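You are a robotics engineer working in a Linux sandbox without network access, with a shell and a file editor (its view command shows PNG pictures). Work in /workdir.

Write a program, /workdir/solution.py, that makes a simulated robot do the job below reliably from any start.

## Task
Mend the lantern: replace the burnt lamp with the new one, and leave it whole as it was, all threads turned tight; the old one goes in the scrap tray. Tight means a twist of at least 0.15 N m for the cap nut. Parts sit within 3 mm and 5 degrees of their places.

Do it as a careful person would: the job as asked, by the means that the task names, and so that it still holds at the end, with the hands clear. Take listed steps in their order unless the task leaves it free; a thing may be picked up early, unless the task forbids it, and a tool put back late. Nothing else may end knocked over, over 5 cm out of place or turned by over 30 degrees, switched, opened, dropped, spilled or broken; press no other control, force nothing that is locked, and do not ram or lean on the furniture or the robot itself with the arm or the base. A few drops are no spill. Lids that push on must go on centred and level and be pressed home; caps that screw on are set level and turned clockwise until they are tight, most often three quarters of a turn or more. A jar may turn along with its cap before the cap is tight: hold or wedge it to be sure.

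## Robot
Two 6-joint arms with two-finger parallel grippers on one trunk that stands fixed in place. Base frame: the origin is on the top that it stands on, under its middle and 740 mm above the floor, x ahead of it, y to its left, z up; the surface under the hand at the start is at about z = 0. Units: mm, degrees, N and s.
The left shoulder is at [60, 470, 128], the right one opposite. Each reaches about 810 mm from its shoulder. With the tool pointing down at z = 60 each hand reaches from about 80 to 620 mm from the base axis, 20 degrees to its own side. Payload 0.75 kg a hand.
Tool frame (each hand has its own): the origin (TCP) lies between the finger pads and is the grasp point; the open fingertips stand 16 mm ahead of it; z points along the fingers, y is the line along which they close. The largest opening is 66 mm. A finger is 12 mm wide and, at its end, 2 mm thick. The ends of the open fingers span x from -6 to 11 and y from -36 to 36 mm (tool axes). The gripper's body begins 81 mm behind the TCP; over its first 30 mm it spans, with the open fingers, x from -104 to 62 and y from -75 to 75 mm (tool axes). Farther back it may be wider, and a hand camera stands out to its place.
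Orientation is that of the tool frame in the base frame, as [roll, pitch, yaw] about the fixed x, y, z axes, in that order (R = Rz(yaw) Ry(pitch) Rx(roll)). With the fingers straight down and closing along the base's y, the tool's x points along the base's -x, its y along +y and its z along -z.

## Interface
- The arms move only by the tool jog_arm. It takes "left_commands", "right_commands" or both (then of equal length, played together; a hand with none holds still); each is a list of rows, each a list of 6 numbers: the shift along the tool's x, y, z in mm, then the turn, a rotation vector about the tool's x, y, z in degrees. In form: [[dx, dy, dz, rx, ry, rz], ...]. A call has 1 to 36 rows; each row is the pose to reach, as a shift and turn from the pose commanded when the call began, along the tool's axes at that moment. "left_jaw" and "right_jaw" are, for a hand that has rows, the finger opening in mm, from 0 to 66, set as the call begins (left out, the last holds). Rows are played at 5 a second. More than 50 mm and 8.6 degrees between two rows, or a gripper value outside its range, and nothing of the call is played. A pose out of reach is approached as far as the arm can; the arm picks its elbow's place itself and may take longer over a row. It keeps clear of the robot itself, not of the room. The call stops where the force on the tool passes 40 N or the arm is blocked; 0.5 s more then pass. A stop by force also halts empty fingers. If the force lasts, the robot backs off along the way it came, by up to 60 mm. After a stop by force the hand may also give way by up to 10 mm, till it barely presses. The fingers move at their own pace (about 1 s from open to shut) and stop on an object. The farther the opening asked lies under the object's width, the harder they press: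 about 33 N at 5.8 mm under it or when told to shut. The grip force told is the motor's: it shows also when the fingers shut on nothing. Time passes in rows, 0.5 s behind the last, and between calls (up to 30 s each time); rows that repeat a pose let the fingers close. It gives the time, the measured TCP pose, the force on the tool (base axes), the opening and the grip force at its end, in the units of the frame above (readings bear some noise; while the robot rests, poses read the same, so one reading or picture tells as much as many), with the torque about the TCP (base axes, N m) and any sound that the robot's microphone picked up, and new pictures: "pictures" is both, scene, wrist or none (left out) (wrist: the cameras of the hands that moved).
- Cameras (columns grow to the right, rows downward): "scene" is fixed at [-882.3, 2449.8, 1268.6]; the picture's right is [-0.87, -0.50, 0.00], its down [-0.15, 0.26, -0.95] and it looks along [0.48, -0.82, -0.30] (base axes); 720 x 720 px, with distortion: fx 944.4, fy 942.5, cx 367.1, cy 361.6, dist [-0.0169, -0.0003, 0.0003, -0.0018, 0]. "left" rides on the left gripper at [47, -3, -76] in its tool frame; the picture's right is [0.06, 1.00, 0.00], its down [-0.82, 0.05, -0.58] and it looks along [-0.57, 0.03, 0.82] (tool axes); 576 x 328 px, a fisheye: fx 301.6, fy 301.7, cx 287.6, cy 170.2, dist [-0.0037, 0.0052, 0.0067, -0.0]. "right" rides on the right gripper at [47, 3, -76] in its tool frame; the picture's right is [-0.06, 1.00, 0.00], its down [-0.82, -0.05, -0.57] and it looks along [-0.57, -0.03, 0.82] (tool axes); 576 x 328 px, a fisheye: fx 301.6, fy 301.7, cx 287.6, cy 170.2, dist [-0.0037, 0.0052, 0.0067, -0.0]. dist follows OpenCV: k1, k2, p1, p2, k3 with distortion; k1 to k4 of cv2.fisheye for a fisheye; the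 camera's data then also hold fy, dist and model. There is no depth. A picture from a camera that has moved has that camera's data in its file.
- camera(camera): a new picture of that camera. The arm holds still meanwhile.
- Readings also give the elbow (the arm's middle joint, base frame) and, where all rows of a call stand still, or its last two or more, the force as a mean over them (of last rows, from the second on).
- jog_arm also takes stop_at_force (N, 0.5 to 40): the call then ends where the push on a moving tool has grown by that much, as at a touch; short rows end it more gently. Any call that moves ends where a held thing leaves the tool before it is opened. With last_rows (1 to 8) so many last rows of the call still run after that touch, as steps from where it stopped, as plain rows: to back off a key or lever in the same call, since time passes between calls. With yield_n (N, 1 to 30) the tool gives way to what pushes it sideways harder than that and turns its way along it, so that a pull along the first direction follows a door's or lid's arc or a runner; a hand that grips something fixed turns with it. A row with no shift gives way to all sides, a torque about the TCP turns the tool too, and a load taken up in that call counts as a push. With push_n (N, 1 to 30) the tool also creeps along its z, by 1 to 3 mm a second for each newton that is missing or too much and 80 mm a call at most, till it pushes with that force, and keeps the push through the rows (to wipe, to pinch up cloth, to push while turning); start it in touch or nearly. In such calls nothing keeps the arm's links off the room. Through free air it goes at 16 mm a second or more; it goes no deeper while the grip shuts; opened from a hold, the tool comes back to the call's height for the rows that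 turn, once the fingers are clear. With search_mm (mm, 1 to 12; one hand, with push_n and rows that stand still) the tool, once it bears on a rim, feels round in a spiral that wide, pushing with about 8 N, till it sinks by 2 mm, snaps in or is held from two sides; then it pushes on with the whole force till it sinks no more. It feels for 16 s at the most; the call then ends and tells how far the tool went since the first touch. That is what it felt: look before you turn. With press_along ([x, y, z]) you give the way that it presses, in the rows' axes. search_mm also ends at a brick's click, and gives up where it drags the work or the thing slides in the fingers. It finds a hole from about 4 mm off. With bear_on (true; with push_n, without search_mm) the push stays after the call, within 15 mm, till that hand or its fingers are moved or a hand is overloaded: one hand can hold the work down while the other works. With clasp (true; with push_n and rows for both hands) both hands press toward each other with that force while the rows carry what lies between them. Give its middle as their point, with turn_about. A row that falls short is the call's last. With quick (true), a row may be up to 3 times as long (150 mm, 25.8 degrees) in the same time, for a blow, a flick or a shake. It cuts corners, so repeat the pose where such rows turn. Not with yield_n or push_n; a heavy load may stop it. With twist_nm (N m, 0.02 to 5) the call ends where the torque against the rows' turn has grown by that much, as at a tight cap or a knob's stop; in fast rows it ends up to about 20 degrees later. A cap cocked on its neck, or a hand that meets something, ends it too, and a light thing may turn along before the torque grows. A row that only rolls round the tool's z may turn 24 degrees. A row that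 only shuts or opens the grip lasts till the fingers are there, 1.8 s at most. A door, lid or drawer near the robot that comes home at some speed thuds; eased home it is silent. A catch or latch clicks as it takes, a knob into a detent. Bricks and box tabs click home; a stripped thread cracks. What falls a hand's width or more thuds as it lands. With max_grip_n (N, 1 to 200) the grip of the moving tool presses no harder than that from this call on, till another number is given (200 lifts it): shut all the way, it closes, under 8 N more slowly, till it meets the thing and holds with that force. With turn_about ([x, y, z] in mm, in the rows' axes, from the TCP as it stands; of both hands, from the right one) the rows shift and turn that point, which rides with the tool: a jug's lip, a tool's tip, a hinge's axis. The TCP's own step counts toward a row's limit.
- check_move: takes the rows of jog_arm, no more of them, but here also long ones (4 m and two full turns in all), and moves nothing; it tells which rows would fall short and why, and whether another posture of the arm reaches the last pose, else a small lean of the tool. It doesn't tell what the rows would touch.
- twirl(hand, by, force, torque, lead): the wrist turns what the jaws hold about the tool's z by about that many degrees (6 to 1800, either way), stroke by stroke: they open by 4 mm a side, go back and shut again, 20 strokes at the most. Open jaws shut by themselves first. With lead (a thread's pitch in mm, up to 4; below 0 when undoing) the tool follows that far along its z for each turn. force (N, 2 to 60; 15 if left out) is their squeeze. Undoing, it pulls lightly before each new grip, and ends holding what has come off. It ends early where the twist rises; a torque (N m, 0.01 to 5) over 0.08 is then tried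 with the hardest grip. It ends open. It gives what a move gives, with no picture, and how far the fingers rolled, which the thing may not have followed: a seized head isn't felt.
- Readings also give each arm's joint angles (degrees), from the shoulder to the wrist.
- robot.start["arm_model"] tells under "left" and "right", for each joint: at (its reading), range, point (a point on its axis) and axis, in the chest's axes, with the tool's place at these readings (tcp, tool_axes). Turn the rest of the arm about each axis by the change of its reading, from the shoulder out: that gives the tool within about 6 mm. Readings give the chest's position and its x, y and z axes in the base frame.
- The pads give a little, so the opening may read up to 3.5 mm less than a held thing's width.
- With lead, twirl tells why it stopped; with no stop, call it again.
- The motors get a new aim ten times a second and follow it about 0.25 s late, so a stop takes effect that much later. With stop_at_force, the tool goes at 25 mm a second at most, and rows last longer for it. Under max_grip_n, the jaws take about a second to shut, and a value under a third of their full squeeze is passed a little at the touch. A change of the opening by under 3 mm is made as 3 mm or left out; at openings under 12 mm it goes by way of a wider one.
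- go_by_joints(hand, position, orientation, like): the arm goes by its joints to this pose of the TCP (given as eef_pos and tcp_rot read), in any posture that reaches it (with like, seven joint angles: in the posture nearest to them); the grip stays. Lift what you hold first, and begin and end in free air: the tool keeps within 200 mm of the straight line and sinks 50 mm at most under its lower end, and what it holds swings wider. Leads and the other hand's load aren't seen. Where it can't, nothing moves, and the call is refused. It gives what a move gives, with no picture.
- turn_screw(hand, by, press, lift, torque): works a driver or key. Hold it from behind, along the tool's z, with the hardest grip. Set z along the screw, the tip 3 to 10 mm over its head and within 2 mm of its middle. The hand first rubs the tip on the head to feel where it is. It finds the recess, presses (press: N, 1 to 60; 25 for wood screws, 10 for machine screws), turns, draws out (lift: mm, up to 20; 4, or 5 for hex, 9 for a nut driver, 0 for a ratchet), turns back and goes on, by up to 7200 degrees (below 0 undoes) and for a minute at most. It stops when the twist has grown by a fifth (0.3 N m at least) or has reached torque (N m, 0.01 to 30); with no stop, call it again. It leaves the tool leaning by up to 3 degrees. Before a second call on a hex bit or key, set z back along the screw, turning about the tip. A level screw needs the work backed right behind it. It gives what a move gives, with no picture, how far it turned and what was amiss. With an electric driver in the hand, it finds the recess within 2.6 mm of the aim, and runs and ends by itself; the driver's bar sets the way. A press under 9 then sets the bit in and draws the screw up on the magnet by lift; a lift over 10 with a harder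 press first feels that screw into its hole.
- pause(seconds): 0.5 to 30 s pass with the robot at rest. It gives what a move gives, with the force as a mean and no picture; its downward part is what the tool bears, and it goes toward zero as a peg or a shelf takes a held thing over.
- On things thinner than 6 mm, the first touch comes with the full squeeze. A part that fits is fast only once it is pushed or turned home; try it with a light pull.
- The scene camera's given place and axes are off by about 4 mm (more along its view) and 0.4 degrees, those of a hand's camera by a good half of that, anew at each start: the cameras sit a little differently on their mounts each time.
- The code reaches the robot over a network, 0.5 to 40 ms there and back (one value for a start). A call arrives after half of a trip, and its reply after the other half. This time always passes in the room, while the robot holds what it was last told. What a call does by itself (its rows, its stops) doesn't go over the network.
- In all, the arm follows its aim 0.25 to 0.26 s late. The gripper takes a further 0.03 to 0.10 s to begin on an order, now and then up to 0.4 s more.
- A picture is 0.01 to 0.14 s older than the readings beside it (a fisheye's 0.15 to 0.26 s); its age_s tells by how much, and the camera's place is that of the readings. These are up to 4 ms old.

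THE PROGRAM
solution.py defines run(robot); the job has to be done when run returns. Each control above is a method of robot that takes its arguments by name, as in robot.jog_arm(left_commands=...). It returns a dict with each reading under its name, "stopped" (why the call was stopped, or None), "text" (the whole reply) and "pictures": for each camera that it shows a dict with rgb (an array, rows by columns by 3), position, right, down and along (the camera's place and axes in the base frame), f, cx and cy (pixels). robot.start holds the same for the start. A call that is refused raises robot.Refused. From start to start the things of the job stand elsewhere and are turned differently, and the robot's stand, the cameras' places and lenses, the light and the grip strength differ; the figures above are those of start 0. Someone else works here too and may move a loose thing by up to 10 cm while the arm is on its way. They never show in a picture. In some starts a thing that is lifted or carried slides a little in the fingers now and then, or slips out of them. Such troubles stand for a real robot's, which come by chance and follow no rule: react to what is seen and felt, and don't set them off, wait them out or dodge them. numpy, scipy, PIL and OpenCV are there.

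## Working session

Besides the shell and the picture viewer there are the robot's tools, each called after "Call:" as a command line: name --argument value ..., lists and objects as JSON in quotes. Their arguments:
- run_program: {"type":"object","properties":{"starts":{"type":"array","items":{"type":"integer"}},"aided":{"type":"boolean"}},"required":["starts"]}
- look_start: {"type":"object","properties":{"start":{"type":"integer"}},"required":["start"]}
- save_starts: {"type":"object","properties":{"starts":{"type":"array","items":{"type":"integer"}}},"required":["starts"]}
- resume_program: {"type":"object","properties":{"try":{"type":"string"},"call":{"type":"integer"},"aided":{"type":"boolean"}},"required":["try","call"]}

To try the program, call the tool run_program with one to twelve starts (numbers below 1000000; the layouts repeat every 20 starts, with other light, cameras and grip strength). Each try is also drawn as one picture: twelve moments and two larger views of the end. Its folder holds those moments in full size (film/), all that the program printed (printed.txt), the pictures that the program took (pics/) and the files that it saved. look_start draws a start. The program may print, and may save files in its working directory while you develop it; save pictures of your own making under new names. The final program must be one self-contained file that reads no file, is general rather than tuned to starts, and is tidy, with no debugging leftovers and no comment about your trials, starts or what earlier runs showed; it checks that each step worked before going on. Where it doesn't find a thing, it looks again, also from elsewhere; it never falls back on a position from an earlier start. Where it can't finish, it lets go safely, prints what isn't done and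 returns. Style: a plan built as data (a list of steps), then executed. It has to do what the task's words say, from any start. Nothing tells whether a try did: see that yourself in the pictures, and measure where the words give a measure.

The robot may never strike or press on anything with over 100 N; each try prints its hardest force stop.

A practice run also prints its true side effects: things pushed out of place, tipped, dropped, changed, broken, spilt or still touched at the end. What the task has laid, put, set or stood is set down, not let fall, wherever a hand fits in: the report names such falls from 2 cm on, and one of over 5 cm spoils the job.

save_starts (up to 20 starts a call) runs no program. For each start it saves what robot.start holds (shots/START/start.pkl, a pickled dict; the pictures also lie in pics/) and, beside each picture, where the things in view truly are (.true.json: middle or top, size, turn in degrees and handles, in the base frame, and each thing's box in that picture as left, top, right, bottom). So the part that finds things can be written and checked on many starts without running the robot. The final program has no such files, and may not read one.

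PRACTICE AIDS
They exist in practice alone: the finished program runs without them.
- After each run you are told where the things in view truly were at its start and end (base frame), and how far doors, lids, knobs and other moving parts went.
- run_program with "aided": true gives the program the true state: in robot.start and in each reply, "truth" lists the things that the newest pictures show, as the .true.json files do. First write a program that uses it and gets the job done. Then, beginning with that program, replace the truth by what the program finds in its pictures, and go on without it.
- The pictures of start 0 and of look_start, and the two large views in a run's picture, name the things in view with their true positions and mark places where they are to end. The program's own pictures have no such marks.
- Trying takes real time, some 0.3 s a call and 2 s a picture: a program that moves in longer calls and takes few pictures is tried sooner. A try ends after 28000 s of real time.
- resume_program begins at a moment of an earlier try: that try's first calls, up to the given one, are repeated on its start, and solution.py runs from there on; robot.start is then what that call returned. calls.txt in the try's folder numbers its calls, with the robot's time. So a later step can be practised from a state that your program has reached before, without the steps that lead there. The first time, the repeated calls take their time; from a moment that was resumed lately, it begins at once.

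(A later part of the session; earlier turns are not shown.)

View /workdir/tmp/m0.png

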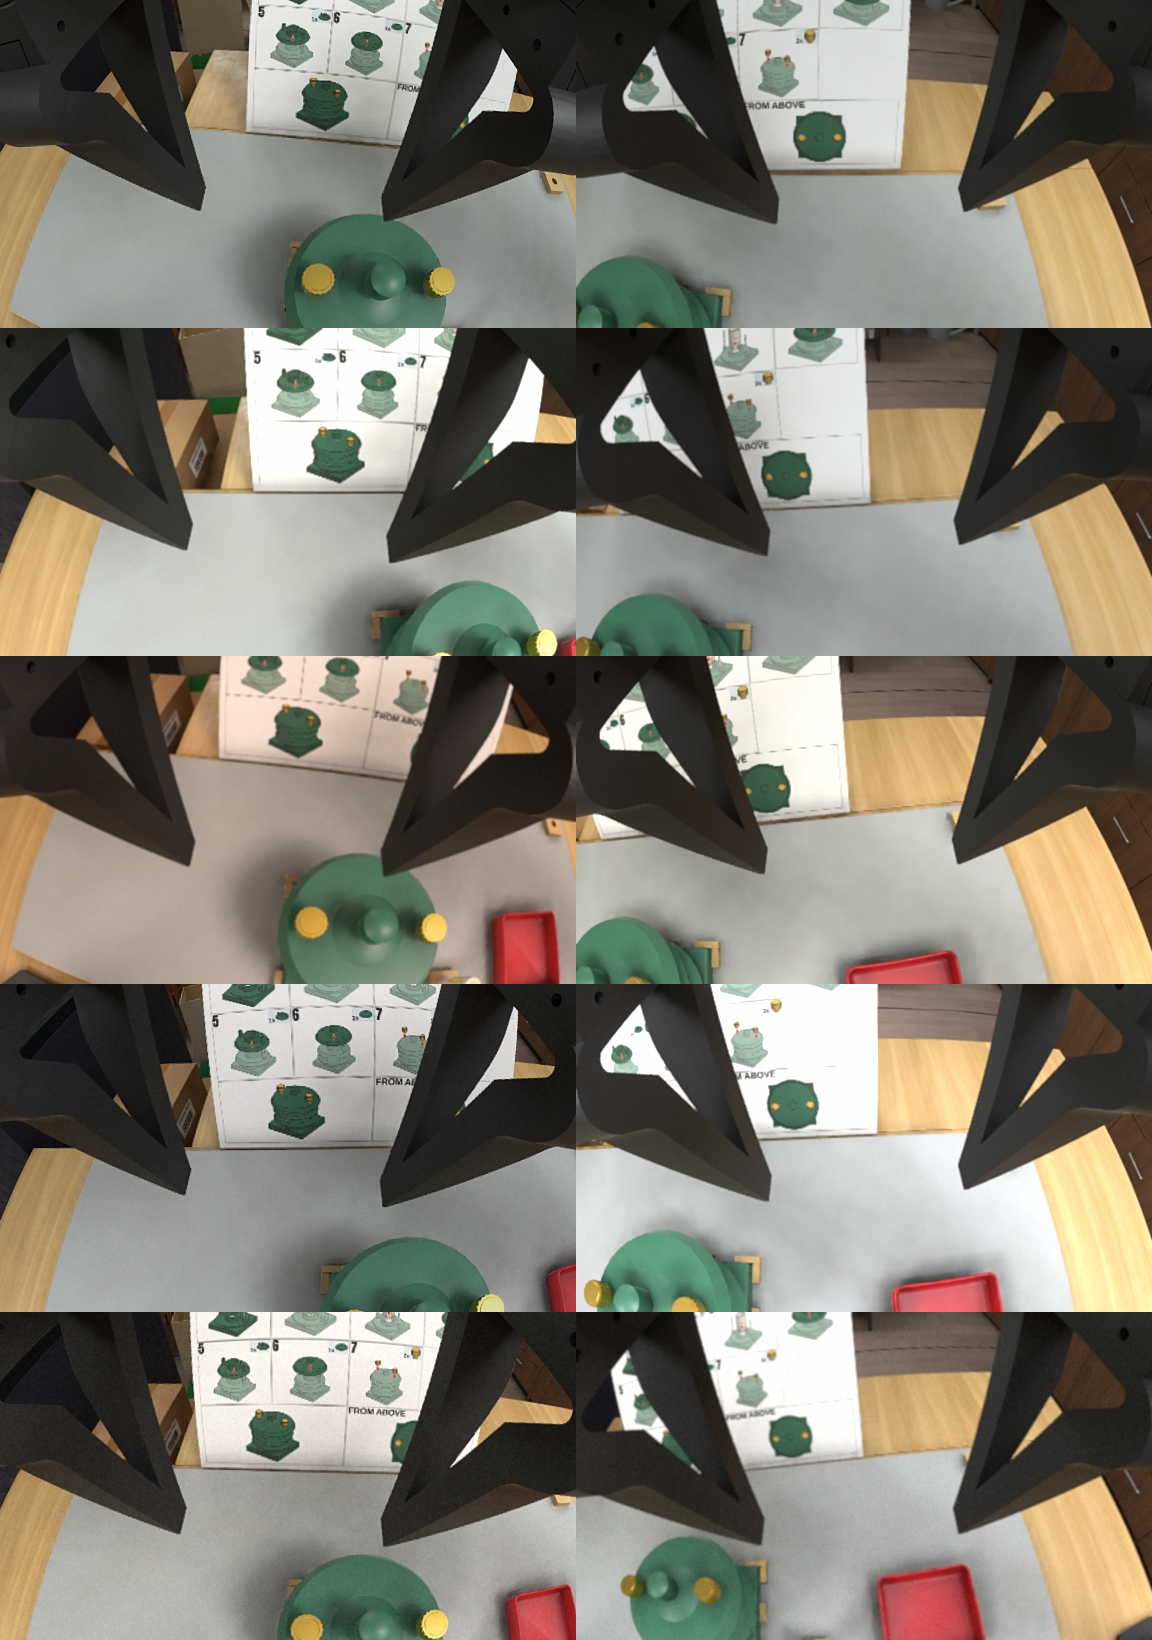

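```bash
cd /workdir; python3 -c "
import cv2,numpy as np
im=cv2.imread('shots/1/pics/000_scene.png'); print(im.shape)
a=[cv2.resize(cv2.imread(f'shots/{s}/pics/000_scene.png'),(720,720)) for s in [1,3,4,11]]
cv2.imwrite('tmp/s.png',np.vstack([np.hstack(a[:2]),np.hstack(a[2:])]))
"
```

```text
(720, 720, 3)
```

View /workdir/tmp/s.png

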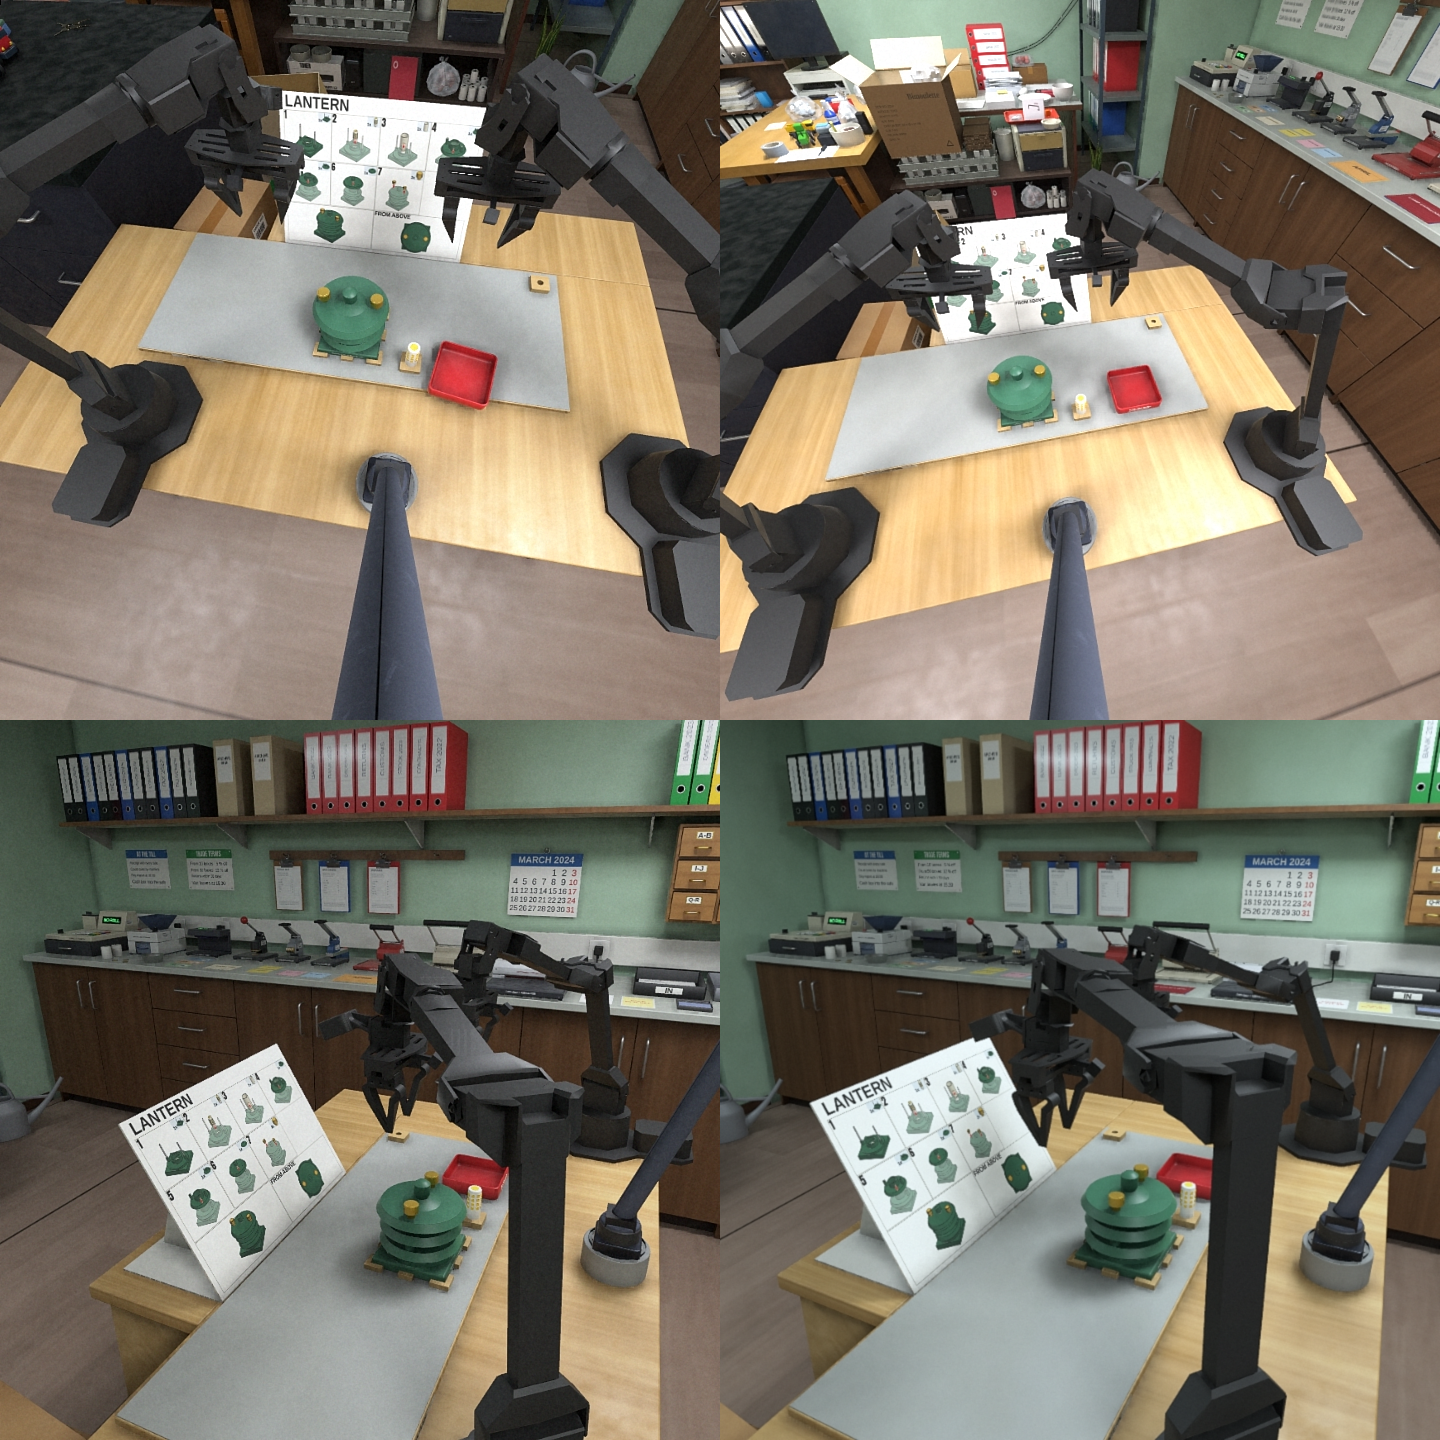

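```bash
cd /workdir; mkdir -p dev; cat > dev/lib0.py <<'EOF'
import numpy as np, cv2, pickle
from scipy.spatial.transform import Rotation as Rot
np.set_printoptions(precision=2, suppress=True, linewidth=200)
DOWN = np.diag([-1.0, 1.0, -1.0])
def rot(ax, deg): return Rot.from_euler(ax, deg, degrees=True).as_matrix()
def rv(R): return Rot.from_matrix(R).as_rotvec(degrees=True)
def Rv(v): return Rot.from_rotvec(np.asarray(v, float), degrees=True).as_matrix()
class Rig:
    def __init__(s, robot):
        s.r = robot; s.last = robot.start; s.log = []
        s.cmd = {h: s.pose(h) for h in ('left', 'right')}
    def pose(s, h):
        return np.array(s.last[h + '_eef_pos'], float), rot('xyz', s.last[h + '_tcp_rot'])
    def note(s, res, tag=''):
        if 'left_eef_pos' in res: s.last = res
        s.log.append((tag, {h: s.cmd[h] for h in s.cmd}, res))
        return res
    def show(s, h, tag=''):
        p, R = s.pose(h); c, C = s.cmd[h]; l = s.last
        print(tag, h, 't', l['time_s'], 'p', p, 'err', p - c, 'rerr', rv(R @ C.T), 'F', l[h + '_contact_force'], 'T', l[h + '_torque'], 'w', l[h + '_grip_width'], l[h + '_finger_force'], 'J', l[h+'_joint angles'], l['stopped'])
    def move(s, h, p, R=None, jaw=None, step=30, rstep=7, hold=0, tag='', **kw):
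        c, C = s.cmd[h]
        R = C if R is None else R
        p = np.array(p, float)
        d = C.T @ (p - c); w = rv(C.T @ R)
        n = int(max(1, np.ceil(np.linalg.norm(d) / step), np.ceil(np.linalg.norm(w) / rstep)))
        rows = [[float(x) for x in np.r_[d, w] * (i + 1) / n] for i in range(n)]
        rows += [rows[-1]] * hold
        a = {h + '_commands': rows}
        if jaw is not None: a[h + '_jaw'] = jaw
        res = s.r.jog_arm(**a, **kw)
        s.cmd[h] = (p, R)
        s.note(res, tag); s.show(h, tag)
        return res
    def save(s):
        pickle.dump(s.log, open('log.pkl', 'wb'))
EOF
cat > dev/e1.py <<'EOF'
def run(robot):
    g = Rig(robot)
    print(robot.start.get('truth'))
    g.move('right', [300, -300, 260], DOWN)
    for y in (220, 110, 0):
        for x, z in ((490, 250), (450, 170)):
            r = g.move('left', [x, y, z], rot('y', -30) @ DOWN, hold=2, pictures='wrist')
    print(r['text'])
    print({k: v for k, v in r.items() if k not in ('pictures', 'text')})
    for p in ([290,110,260],[240,110,260],[200,110,200],[290,110,190]):
        r = g.move('left', p, DOWN, hold=2, pictures='wrist')
    g.move('left', [290,280,200], DOWN)
    for p,a in (([290,250,120],0),([290,250,90],-30),([290,250,70],-45)):
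        r = g.move('left', p, rot('z',-90)@rot('y', a) @DOWN, hold=2, pictures='both')
    r = robot.camera(camera='left'); print(r.keys()); print(r['text'])
    g.save()
EOF
cat dev/lib0.py dev/e1.py > solution.py
```

```text
(no output)
```

Call:
run_program --starts '[4]' --aided true

```text
start 4: the program ran to its end; ended at 28 s after 16 calls; force stops 0; side effects: none; picture: runs/002_start4/film.png
truly, at the start (base frame, mm): louvre ring middle [290.0, 110.0, 65.0], turned -90.0 degrees; louvre ring middle [290.0, 110.0, 93.0], turned -90.0 degrees; lantern hood middle [290.0, 110.0, 126.0], turned -90.0 degrees; new lamp middle [235.0, -15.0, 51.0], turned -90.0 degrees; cap nut middle [290.0, 158.0, 126.0], turned -90.0 degrees; cap nut middle [290.0, 62.0, 126.0], turned -90.0 degrees; scrap tray top [265.0, -150.0, 18.0], turned -90.0 degrees; lantern base middle [290.0, 110.0, 70.0], turned -90.0 degrees; lantern repair board middle [350.0, 110.0, 13.0], turned -90.0 degrees; scrap tray middle [265.0, -150.0, 28.0], turned -90.0 degrees; lantern leaflet middle [620.0, 110.0, 133.0], turned -90.0 degrees
truly, at the end (base frame, mm): louvre ring middle [290.0, 110.0, 65.0], turned -90.0 degrees; louvre ring middle [290.0, 110.0, 93.0], turned -90.0 degrees; lantern hood middle [290.0, 110.0, 126.0], turned -90.0 degrees; new lamp middle [235.0, -15.0, 51.0], turned -90.0 degrees; cap nut middle [290.0, 158.0, 126.0], turned -90.0 degrees; cap nut middle [290.0, 62.0, 126.0], turned -90.0 degrees; scrap tray top [265.0, -150.0, 18.0], turned -90.0 degrees; lantern base middle [290.0, 110.0, 70.0], turned -90.0 degrees; lantern repair board middle [350.0, 110.0, 13.0], turned -90.0 degrees; scrap tray middle [265.0, -150.0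, 28.0], turned -90.0 degrees; lantern leaflet middle [620.0, 110.0, 133.0], turned -90.0 degrees
p_z': [19.0, 82.0]}, {'name': 'cap nut', 'centre': [290.0, 158.0, 126.0], 'size': [22.0, 22.0, 22.0], 'yaw': -90.0, 'tilt': 0, 'foot_top_z': [115.0, 137.0]}, {'name': 'cap nut', 'centre': [290.0, 62.0, 126.0], 'size': [22.0, 22.0, 22.0], 'yaw': -90.0, 'tilt': 0, 'foot_top_z': [115.0, 137.0]}, {'name': 'scrap tray', 'top': [265.0, -150.0, 18.0], 'size': [100.0, 100.0], 'yaw': -90.0}, {'name': 'lantern repair board', 'centre': [350.0, 110.0, 13.0], 'size': [860.0, 330.0, 26.0], 'yaw': -90.0, 'tilt': 0, 'foot_top_z': [0.0, 26.0]}, {'name': 'lantern leaflet', 'centre': [620.0, 110.0, 133.0], 'size': [420.0, 193.0, 265.0], 'yaw': -90.0, 'tilt': 0, 'foot_top_z': [0.0, 265.0]}, {'name': 'lantern base', 'centre': [290.0, 110.0, 70.0], 'size': [120.0, 120.0, 112.0], 'yaw': -90.0, 'tilt': 0, 'foot_top_z': [14.0, 126.0]}, {'name': 'scrap tray', 'centre': [265.0, -150.0, 28.0], 'size': [110.0, 110.0, 28.0], 'yaw': -90.0, 'tilt': 0, 'foot_top_z': [14.0, 42.0]}]}
 left t 15.0 p [276.3 139.4 232.2] err [-13.7  29.4 -27.8] rerr [ 0.4 -0.  -0.2] F [4.9, -7.7, 2.7] T [-0.07, -0.13, 0.01] w 65.9 0.0 J [56.9, 7.1, 0.0, 80.3, -0.2, 92.9, 56.7] None
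 left t 16.3 p [227.6 141.3 233.1] err [-12.4  31.3 -26.9] rerr [ 0.6 -0.  -0.2] F [4.2, -8.4, 3.4] T [0.17, 0.11, 0.0] w 65.9 0.0 J [63.1, 2.2, 0.0, 86.4, -0.2, 92.0, 62.8] None
 left t 17.8 p [187.8 143.1 174.9] err [-12.2  33.1 -25.1] rerr [ 0.6 -0.  -0. ] F [3.4, -7.8, 1.7] T [0.19, 0.13, 0.0] w 65.9 0.1 J [68.8, -0.3, 0.0, 100.6, -0.2, 80.2, 68.8] None
 left t 19.6 p [276.  142.5 166.9] err [-14.   32.5 -23.1] rerr [ 0.1 -0.2 -0.1] F [-4.6, 6.3, -3.5] T [-0.09, -0.11, -0.01] w 65.9 0.0 J [56.7, 7.2, 0.0, 92.6, -0.2, 80.2, 56.6] None
 left t 21.3 p [280.5 311.3 177.6] err [ -9.5  31.3 -22.4] rerr [-0.2 -0.1 -0.1] F [5.0, -3.5, 2.0] T [-0.07, -0.19, 0.0] w 65.9 0.1 J [35.7, -15.7, 0.0, 116.4, 0.1, 79.1, 35.4] None
 left t 24.8 p [279.4 282.1 100.9] err [-10.6  32.1 -19.1] rerr [-0.7 -0.5  0.2] F [0.3, -0.5, 2.8] T [0.15, 0.07, -0.07] w 65.9 0.1 J [40.4, -8.0, 0.0, 124.3, 0.2, 62.9, -49.5] None
 left t 26.8 p [278.  277.7  70.2] err [-12.   27.7 -19.8] rerr [-0.6  -0.34 -0.4 ] F [1.0, -0.7, 3.1] T [0.02, 0.17, -0.17] w 65.9 0.2 J [22.6, -10.3, 0.0, 140.0, 41.2, 45.4, -96.2] None
 left t 28.3 p [279.9 279.2  49.8] err [-10.1  29.2 -20.2] rerr [-0.6  -0.56 -0.43] F [0.8, -0.5, 2.6] T [0.15, -0.09, -0.02] w 65.9 0.0 J [12.4, -2.6, 0.0, 145.9, 67.1, 49.1, -130.4] None
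dict_keys(['stopped', 'text', 'taken', 'truth', 'pictures'])
taken
```

```bash
cd /workdir; ls runs/002_start4 runs/002_start4/pics; cut -c1-300 runs/002_start4/printed.txt | head -50; cat runs/002_start4/calls.txt | cut -c1-200 | head -5
```

```text
runs/002_start4:
calls.txt
film
film.png
log.pkl
pics
printed.txt
solution.py

runs/002_start4/pics:
000_left.json
000_left.png
000_right.json
000_right.png
000_scene.json
000_scene.png
002_left.json
002_left.png
003_left.json
003_left.png
005_left.json
005_left.png
006_left.json
006_left.png
007_left.json
007_left.png
008_left.json
008_left.png
010_left.json
010_left.png
011_left.json
011_left.png
012_left.json
012_left.png
014_left.json
014_left.png
016_left.json
016_left.png
016_scene.json
016_scene.png
017_left.json
017_left.png
017_scene.json
017_scene.png
018_left.json
018_left.png
018_scene.json
018_scene.png
019_left.json
019_left.png
[{'name': 'louvre ring', 'centre': [290.0, 110.0, 65.0], 'size': [130.0, 130.0, 39.0], 'yaw': -90.0, 'tilt': 0, 'foot_top_z': [45.0, 84.0]}, {'name': 'louvre ring', 'centre': [290.0, 110.0, 93.0], 'size': [130.0, 130.0, 39.0], 'yaw': -90.0, 'tilt': 0, 'foot_top_z': [73.0, 112.0]}, {'name': 'lantern 
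 right t 2.1 p [ 302.  -299.1  257.9] err [ 2.   0.9 -2.1] rerr [-0.   0.4 -0. ] F [6.0, 4.0, 4.3] T [-0.18, 0.11, -0.05] w 65.9 0.1 J [35.1, -11.5, 0.0, 97.0, 0.3, 94.9, 35.1] None
 left t 4.5 p [490.1 218.  253. ] err [ 0.1 -2.   3. ] rerr [-0.61 -0.   -0.25] F [2.2, -2.5, 3.1] T [0.03, 0.18, 0.07] w 65.9 0.1 J [37.1, 10.7, 0.0, 76.5, -18.3, 68.7, 40.0] None
 left t 6.0 p [452.2 220.6 165.3] err [ 2.2  0.6 -4.7] rerr [0.09 0.8  0.25] F [5.3, -3.8, -0.9] T [-0.2, -0.02, 0.0] w 65.9 0.0 J [40.3, 7.3, 0.0, 97.9, -23.1, 54.2, 50.7] None
 left t 7.9 p [489.1 111.7 249.9] err [-0.9  1.7 -0.1] rerr [-0.09  0.1   0.35] F [-9.4, 9.9, -5.6] T [-0.08, -0.18, -0.09] w 65.9 0.1 J [47.4, 27.8, 0.0, 51.2, -21.8, 80.6, 47.3] None
 left t 9.5 p [451.2 108.6 160.3] err [ 1.2 -1.4 -9.7] rerr [0.7  0.9  0.19] F [8.1, -10.5, 0.6] T [0.08, 0.16, 0.1] w 65.9 0.0 J [51.1, 22.9, 0.0, 76.0, -25.2, 64.7, 58.6] None
 left t 10.8 p [477.6  32.3 225. ] err [-12.4  32.3 -25. ] rerr [-0.   0.3  0.2] F [-5.0, 8.0, -2.1] T [-0.13, -0.08, -0.05] w 65.9 0.1 J [54.0, 49.6, 0.0, 16.5, -23.8, 94.9, 48.0] None
 left t 12.4 p [436.9  31.6 133.3] err [-13.1  31.6 -36.7] rerr [1.05 0.9  0.19] F [9.1, -14.0, 1.3] T [0.11, 0.13, 0.08] w 65.9 0.0 J [57.6, 36.0, 0.0, 59.3, -26.3, 71.1, 63.2] None
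time_s: 12.4
left_eef_pos: [436.9, 31.6, 133.3]
left_tcp_rot: [178.8, 29.1, 179.6]
left_contact_force: [9.1, -14.0, 1.3]
left_mean force: [8.59, -13.48, 0.82]
left_torque: [0.11, 0.13, 0.08]
left_grip_width: 65.9
left_finger_force: 0.0
left_joint angles: [57.6, 36.0, 0.0, 59.3, -26.3, 71.1, 63.2]
left_elbow: [180.1, 280.0, 336.0]
right_eef_pos: [300.5, -300.2, 256.8]
right_tcp_rot: [179.8, -0.3, -179.9]
right_contact_force: [3.6, 1.2, 2.5]
right_mean force: [3.57, 2.82, 1.89]
right_torque: [-0.07, 0.07, -0.02]
right_grip_width: 65.9
right_finger_force: 0.1
right_joint angles: [35.0, -12.0, 0.0, 97.7, 0.3, 94.5, 34.9]
right_elbow: [57.0, -472.0, 434.1]
left joints allow a turn about the tool's z of: [230.0, -110.0]
chest position: [-0.1, 0.2, 128.1]
chest axes: [[1.0, 0.0, 0.0], [0.0, 1.0, 0.0], [0.0, 0.0, 1.0]]
{'stopped': None, 'time_s': 12.4, 'left_eef_pos': [436.9, 31.6, 133.3], 'left_tcp_rot': [178.8, 29.1, 179.6], 'left_contact_force': [9.1, -14.0, 1.3], 'left_mean force': [8.59, -13.48, 0.82], 'left_torque': [0.11, 0.13, 0.08], 'left_grip_width': 65.9, 'left_finger_force': 0.0, 'left_joint angles': [
 left t 15.0 p [276.3 139.4 232.2] err [-13.7  29.4 -27.8] rerr [ 0.4 -0.  -0.2] F [4.9, -7.7, 2.7] T [-0.07, -0.13, 0.01] w 65.9 0.0 J [56.9, 7.1, 0.0, 80.3, -0.2, 92.9, 56.7] None
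 left t 16.3 p [227.6 141.3 233.1] err [-12.4  31.3 -26.9] rerr [ 0.6 -0.  -0.2] F [4.2, -8.4, 3.4] T [0.17, 0.11, 0.0] w 65.9 0.0 J [63.1, 2.2, 0.0, 86.4, -0.2, 92.0, 62.8] None
 left t 17.8 p [187.8 143.1 174.9] err [-12.2  33.1 -25.1] rerr [ 0.6 -0.  -0. ] F [3.4, -7.8, 1.7] T [0.19, 0.13, 0.0] w 65.9 0.1 J [68.8, -0.3, 0.0, 100.6, -0.2, 80.2, 68.8] None
 left t 19.6 p [276.  142.5 166.9] err [-14.   32.5 -23.1] rerr [ 0.1 -0.2 -0.1] F [-4.6, 6.3, -3.5] T [-0.09, -0.11, -0.01] w 65.9 0.0 J [56.7, 7.2, 0.0, 92.6, -0.2, 80.2, 56.6] None
 left t 21.3 p [280.5 311.3 177.6] err [ -9.5  31.3 -22.4] rerr [-0.2 -0.1 -0.1] F [5.0, -3.5, 2.0] T [-0.07, -0.19, 0.0] w 65.9 0.1 J [35.7, -15.7, 0.0, 116.4, 0.1, 79.1, 35.4] None
 left t 24.8 p [279.4 282.1 100.9] err [-10.6  32.1 -19.1] rerr [-0.7 -0.5  0.2] F [0.3, -0.5, 2.8] T [0.15, 0.07, -0.07] w 65.9 0.1 J [40.4, -8.0, 0.0, 124.3, 0.2, 62.9, -49.5] None
 left t 26.8 p [278.  277.7  70.2] err [-12.   27.7 -19.8] rerr [-0.6  -0.34 -0.4 ] F [1.0, -0.7, 3.1] T [0.02, 0.17, -0.17] w 65.9 0.2 J [22.6, -10.3, 0.0, 140.0, 41.2, 45.4, -96.2] None
 left t 28.3 p [279.9 279.2  49.8] err [-10.1  29.2 -20.2] rerr [-0.6  -0.56 -0.43] F [0.8, -0.5, 2.6] T [0.15, -0.09, -0.02] w 65.9 0.0 J [12.4, -2.6, 0.0, 145.9, 67.1, 49.1, -130.4] None
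dict_keys(['stopped', 'text', 'taken', 'truth', 'pictures'])
taken
1 2.1 s jog_arm
2 4.5 s jog_arm
3 6.0 s jog_arm
4 7.9 s jog_arm
5 9.5 s jog_arm
```

```bash
cd /workdir; cat > dev/mont.py <<'EOF'
import sys, cv2, numpy as np
# usage: mont.py out cols scale files...   (hand pictures are turned by 180 degrees)
out, cols, sc = sys.argv[1], int(sys.argv[2]), float(sys.argv[3])
ims = []
for f in sys.argv[4:]:
    im = cv2.imread(f)
    if im.shape[:2] == (328, 576): im = im[::-1, ::-1].copy()
    im = cv2.resize(im, None, fx=sc, fy=sc, interpolation=cv2.INTER_CUBIC if sc > 1 else cv2.INTER_AREA)
    cv2.putText(im, f.split('/')[-1][:-4], (4, 14), 0, 0.5, (0, 255, 255), 1)
    ims.append(im)
h = max(i.shape[0] for i in ims); w = max(i.shape[1] for i in ims)
ims = [np.pad(i, ((0, h - i.shape[0]), (0, w - i.shape[1]), (0, 0))) for i in ims]
while len(ims) % cols: ims.append(ims[0] * 0)
cv2.imwrite(out, np.vstack([np.hstack(ims[i:i + cols]) for i in range(0, len(ims), cols)]))
EOF
P=runs/002_start4/pics; python3 dev/mont.py tmp/a.png 2 1.5 $P/002_left.png $P/005_left.png $P/006_left.png $P/007_left.png; python3 dev/mont.py tmp/b.png 2 1.5 $P/011_left.png $P/012_left.png $P/016_left.png $P/017_left.png $P/018_left.png $P/014_left.png
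python3 -c "
import pickle
L=pickle.load(open('runs/002_start4/log.pkl','rb'))
print(L[5][2]['text'])"
```

```text
time_s: 10.8
left_eef_pos: [477.6, 32.3, 225.0]
left_tcp_rot: [-180.0, 29.7, -179.8]
left_contact_force: [-5.0, 8.0, -2.1]
left_torque: [-0.13, -0.08, -0.05]
left_grip_width: 65.9
left_finger_force: 0.1
left_joint angles: [54.0, 49.6, 0.0, 16.5, -23.8, 94.9, 48.0]
left_elbow: [217.0, 254.0, 277.1]
left hand out of reach, approached as far as the arm can: row 4 (row 4: the arm is stretched; short by 14.0 mm and 0.0 degrees)
right_eef_pos: [300.6, -300.1, 256.8]
right_tcp_rot: [179.9, -0.3, -179.9]
right_contact_force: [4.6, 3.5, 1.9]
right_torque: [-0.13, 0.08, -0.01]
right_grip_width: 65.9
right_finger_force: 0.1
right_joint angles: [35.0, -12.0, 0.0, 97.6, 0.3, 94.5, 34.9]
right_elbow: [57.0, -472.0, 434.1]
left joints allow a turn about the tool's z of: [220.0, -130.0]
chest position: [-0.1, 0.2, 128.1]
chest axes: [[1.0, 0.0, 0.0], [0.0, 1.0, 0.0], [0.0, 0.0, 1.0]]
```

View /workdir/tmp/a.png

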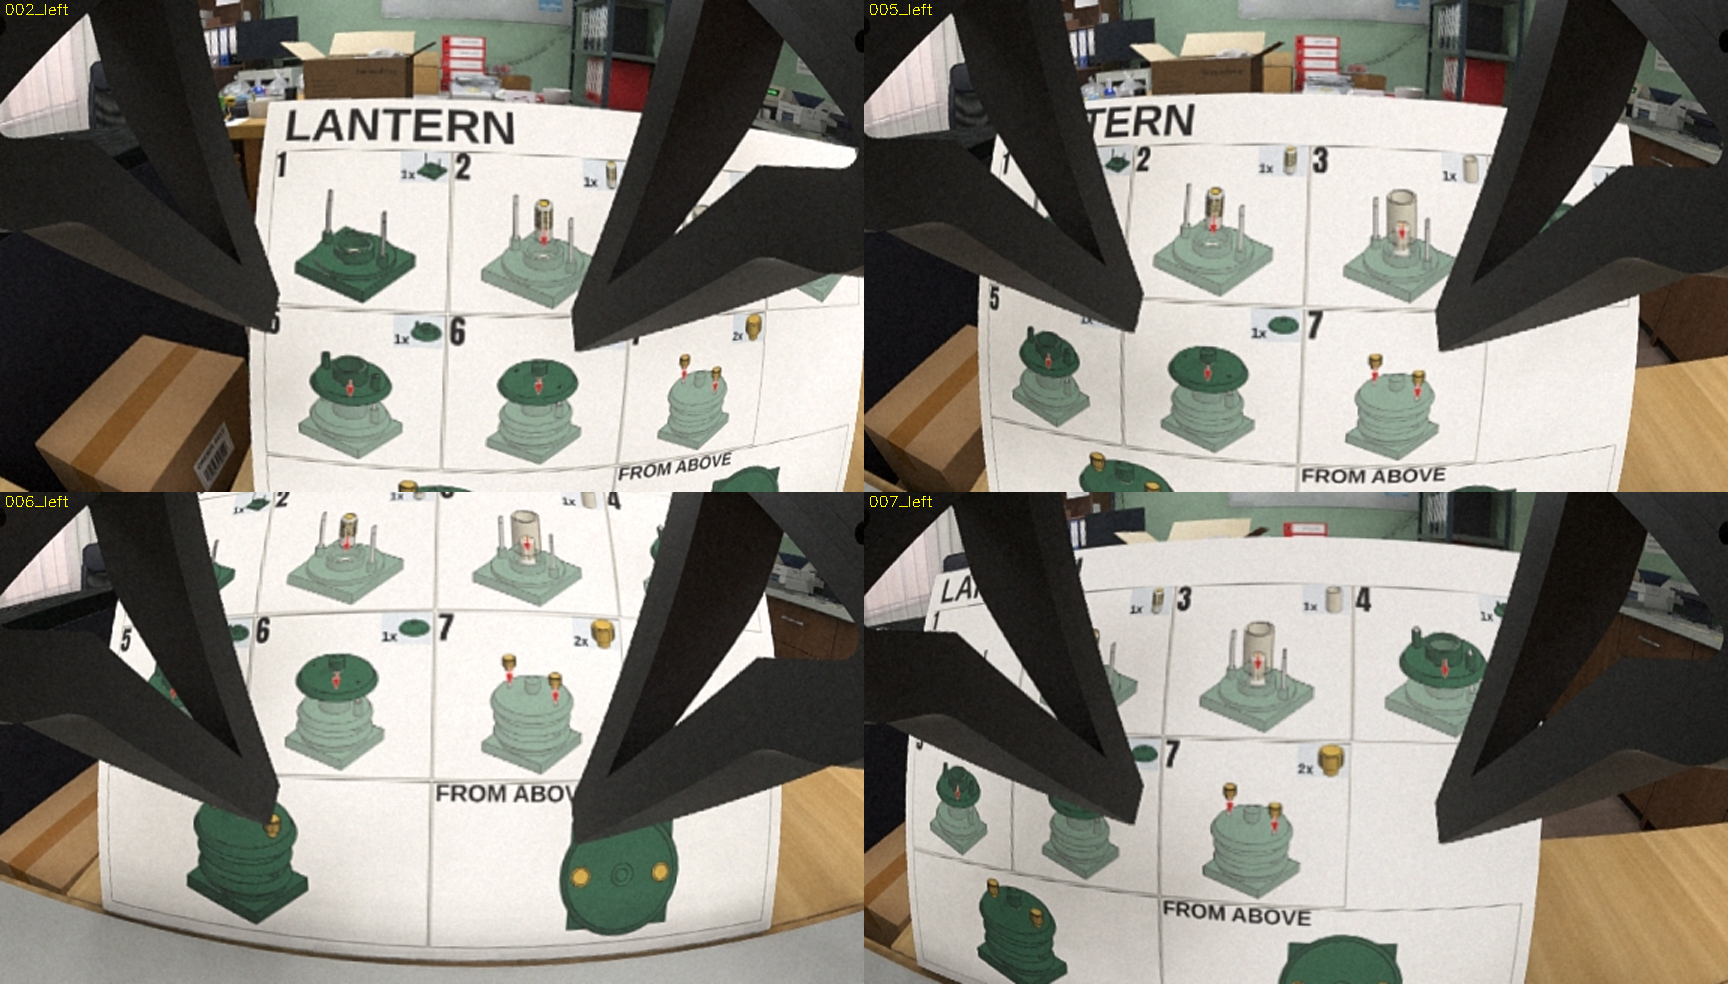

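View /workdir/tmp/b.png

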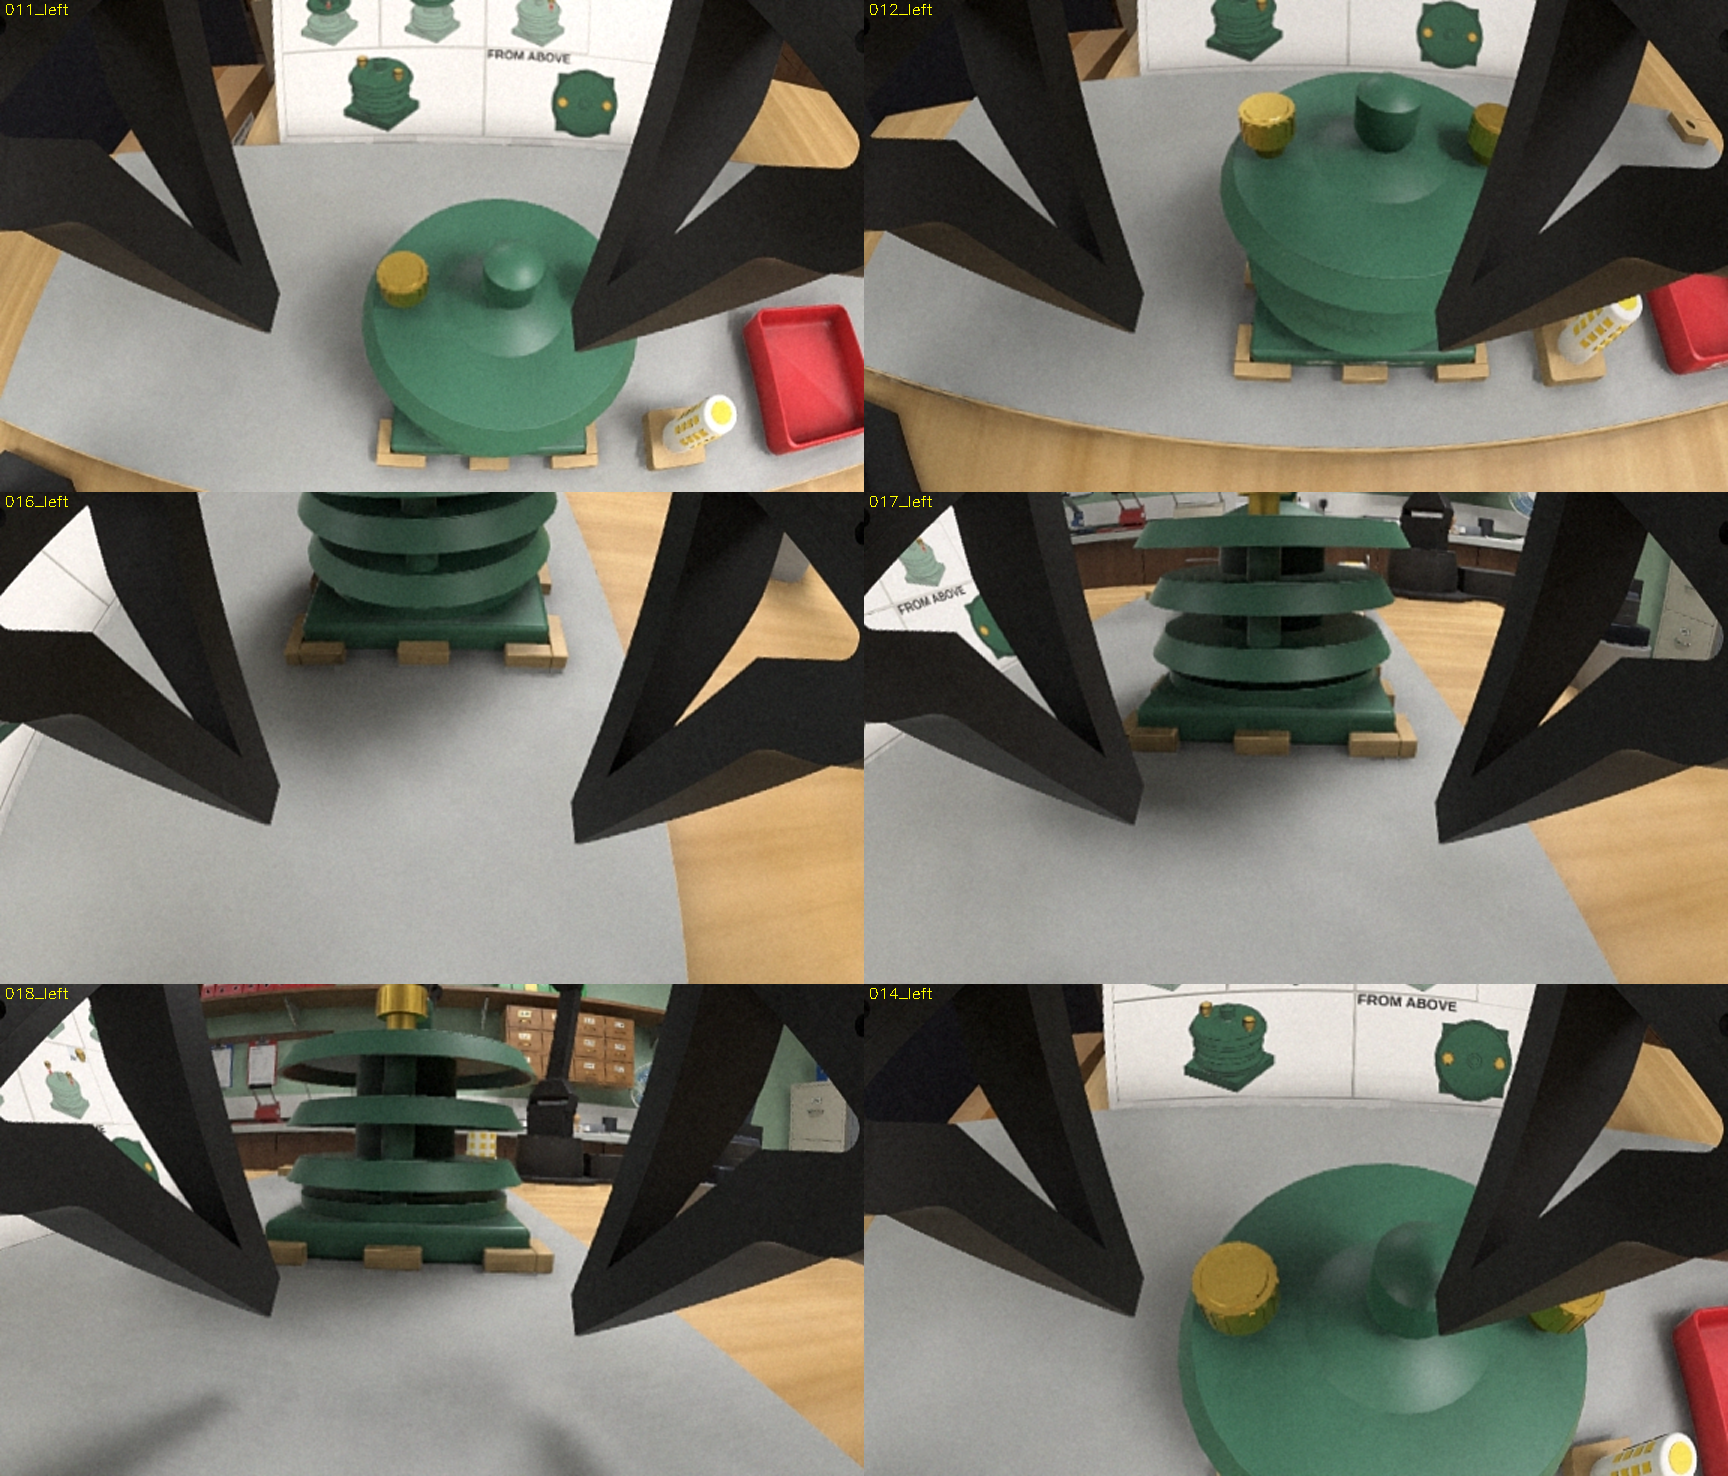

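```bash
cd /workdir
cat > dev/e2.py <<'EOF'
def run(robot):
    g = Rig(robot)
    L = np.array([t['centre'] for t in robot.start['truth'] if t['name']=='lantern hood'][0]); L[2]=0
    g.move('right', [250, -420, 260], DOWN)
    rng = np.random.default_rng(1)
    views = [(0,-60,0,260),(0,-90,0,200),(0,-60,48,180),(0,-20,48,170),(0,-20,-48,170),(0,-100,-100,170),(0,-80,-125,120),(0,-100,60,170),(0,-90,140,110),
      (-45,-60,60,250),(-45,-90,90,150),(-90,0,80,260),(-90,0,150,160),(-90,0,180,90),(-90,60,150,120),(-135,70,70,240),(-135,100,100,150),(-180,80,0,240),(-180,110,40,170),
      (-90,0,60,200),(0,-50,0,220),(45,-60,-60,220),(90,0,-70,200),(45,-60,-40,180),(0,-60,0,260)]
    for yaw,x,y,z in views:
        g.move('left', L+[x,y,z], rot('z',yaw)@DOWN, hold=3, pictures='wrist', tag='view')
    # friction tests
    p = L+[0,0,190]
    g.move('left', p, DOWN, hold=2, tag='f0')
    for i in range(4):
        g.note(robot.pause(seconds=2),'pause'); g.show('left','pause')
    for ax in range(3):
        for d in [1,2,3,4,5,6,8,10,8,6,4,2,0,-2,-4,-6,-4,-2,0]:
            q = p.copy(); q[ax]+=d
            g.move('left', q, DOWN, tag='step%d %d'%(ax,d))
    g.save()
EOF
cat dev/lib0.py dev/e2.py > solution.py
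```

```text
(no output)
```

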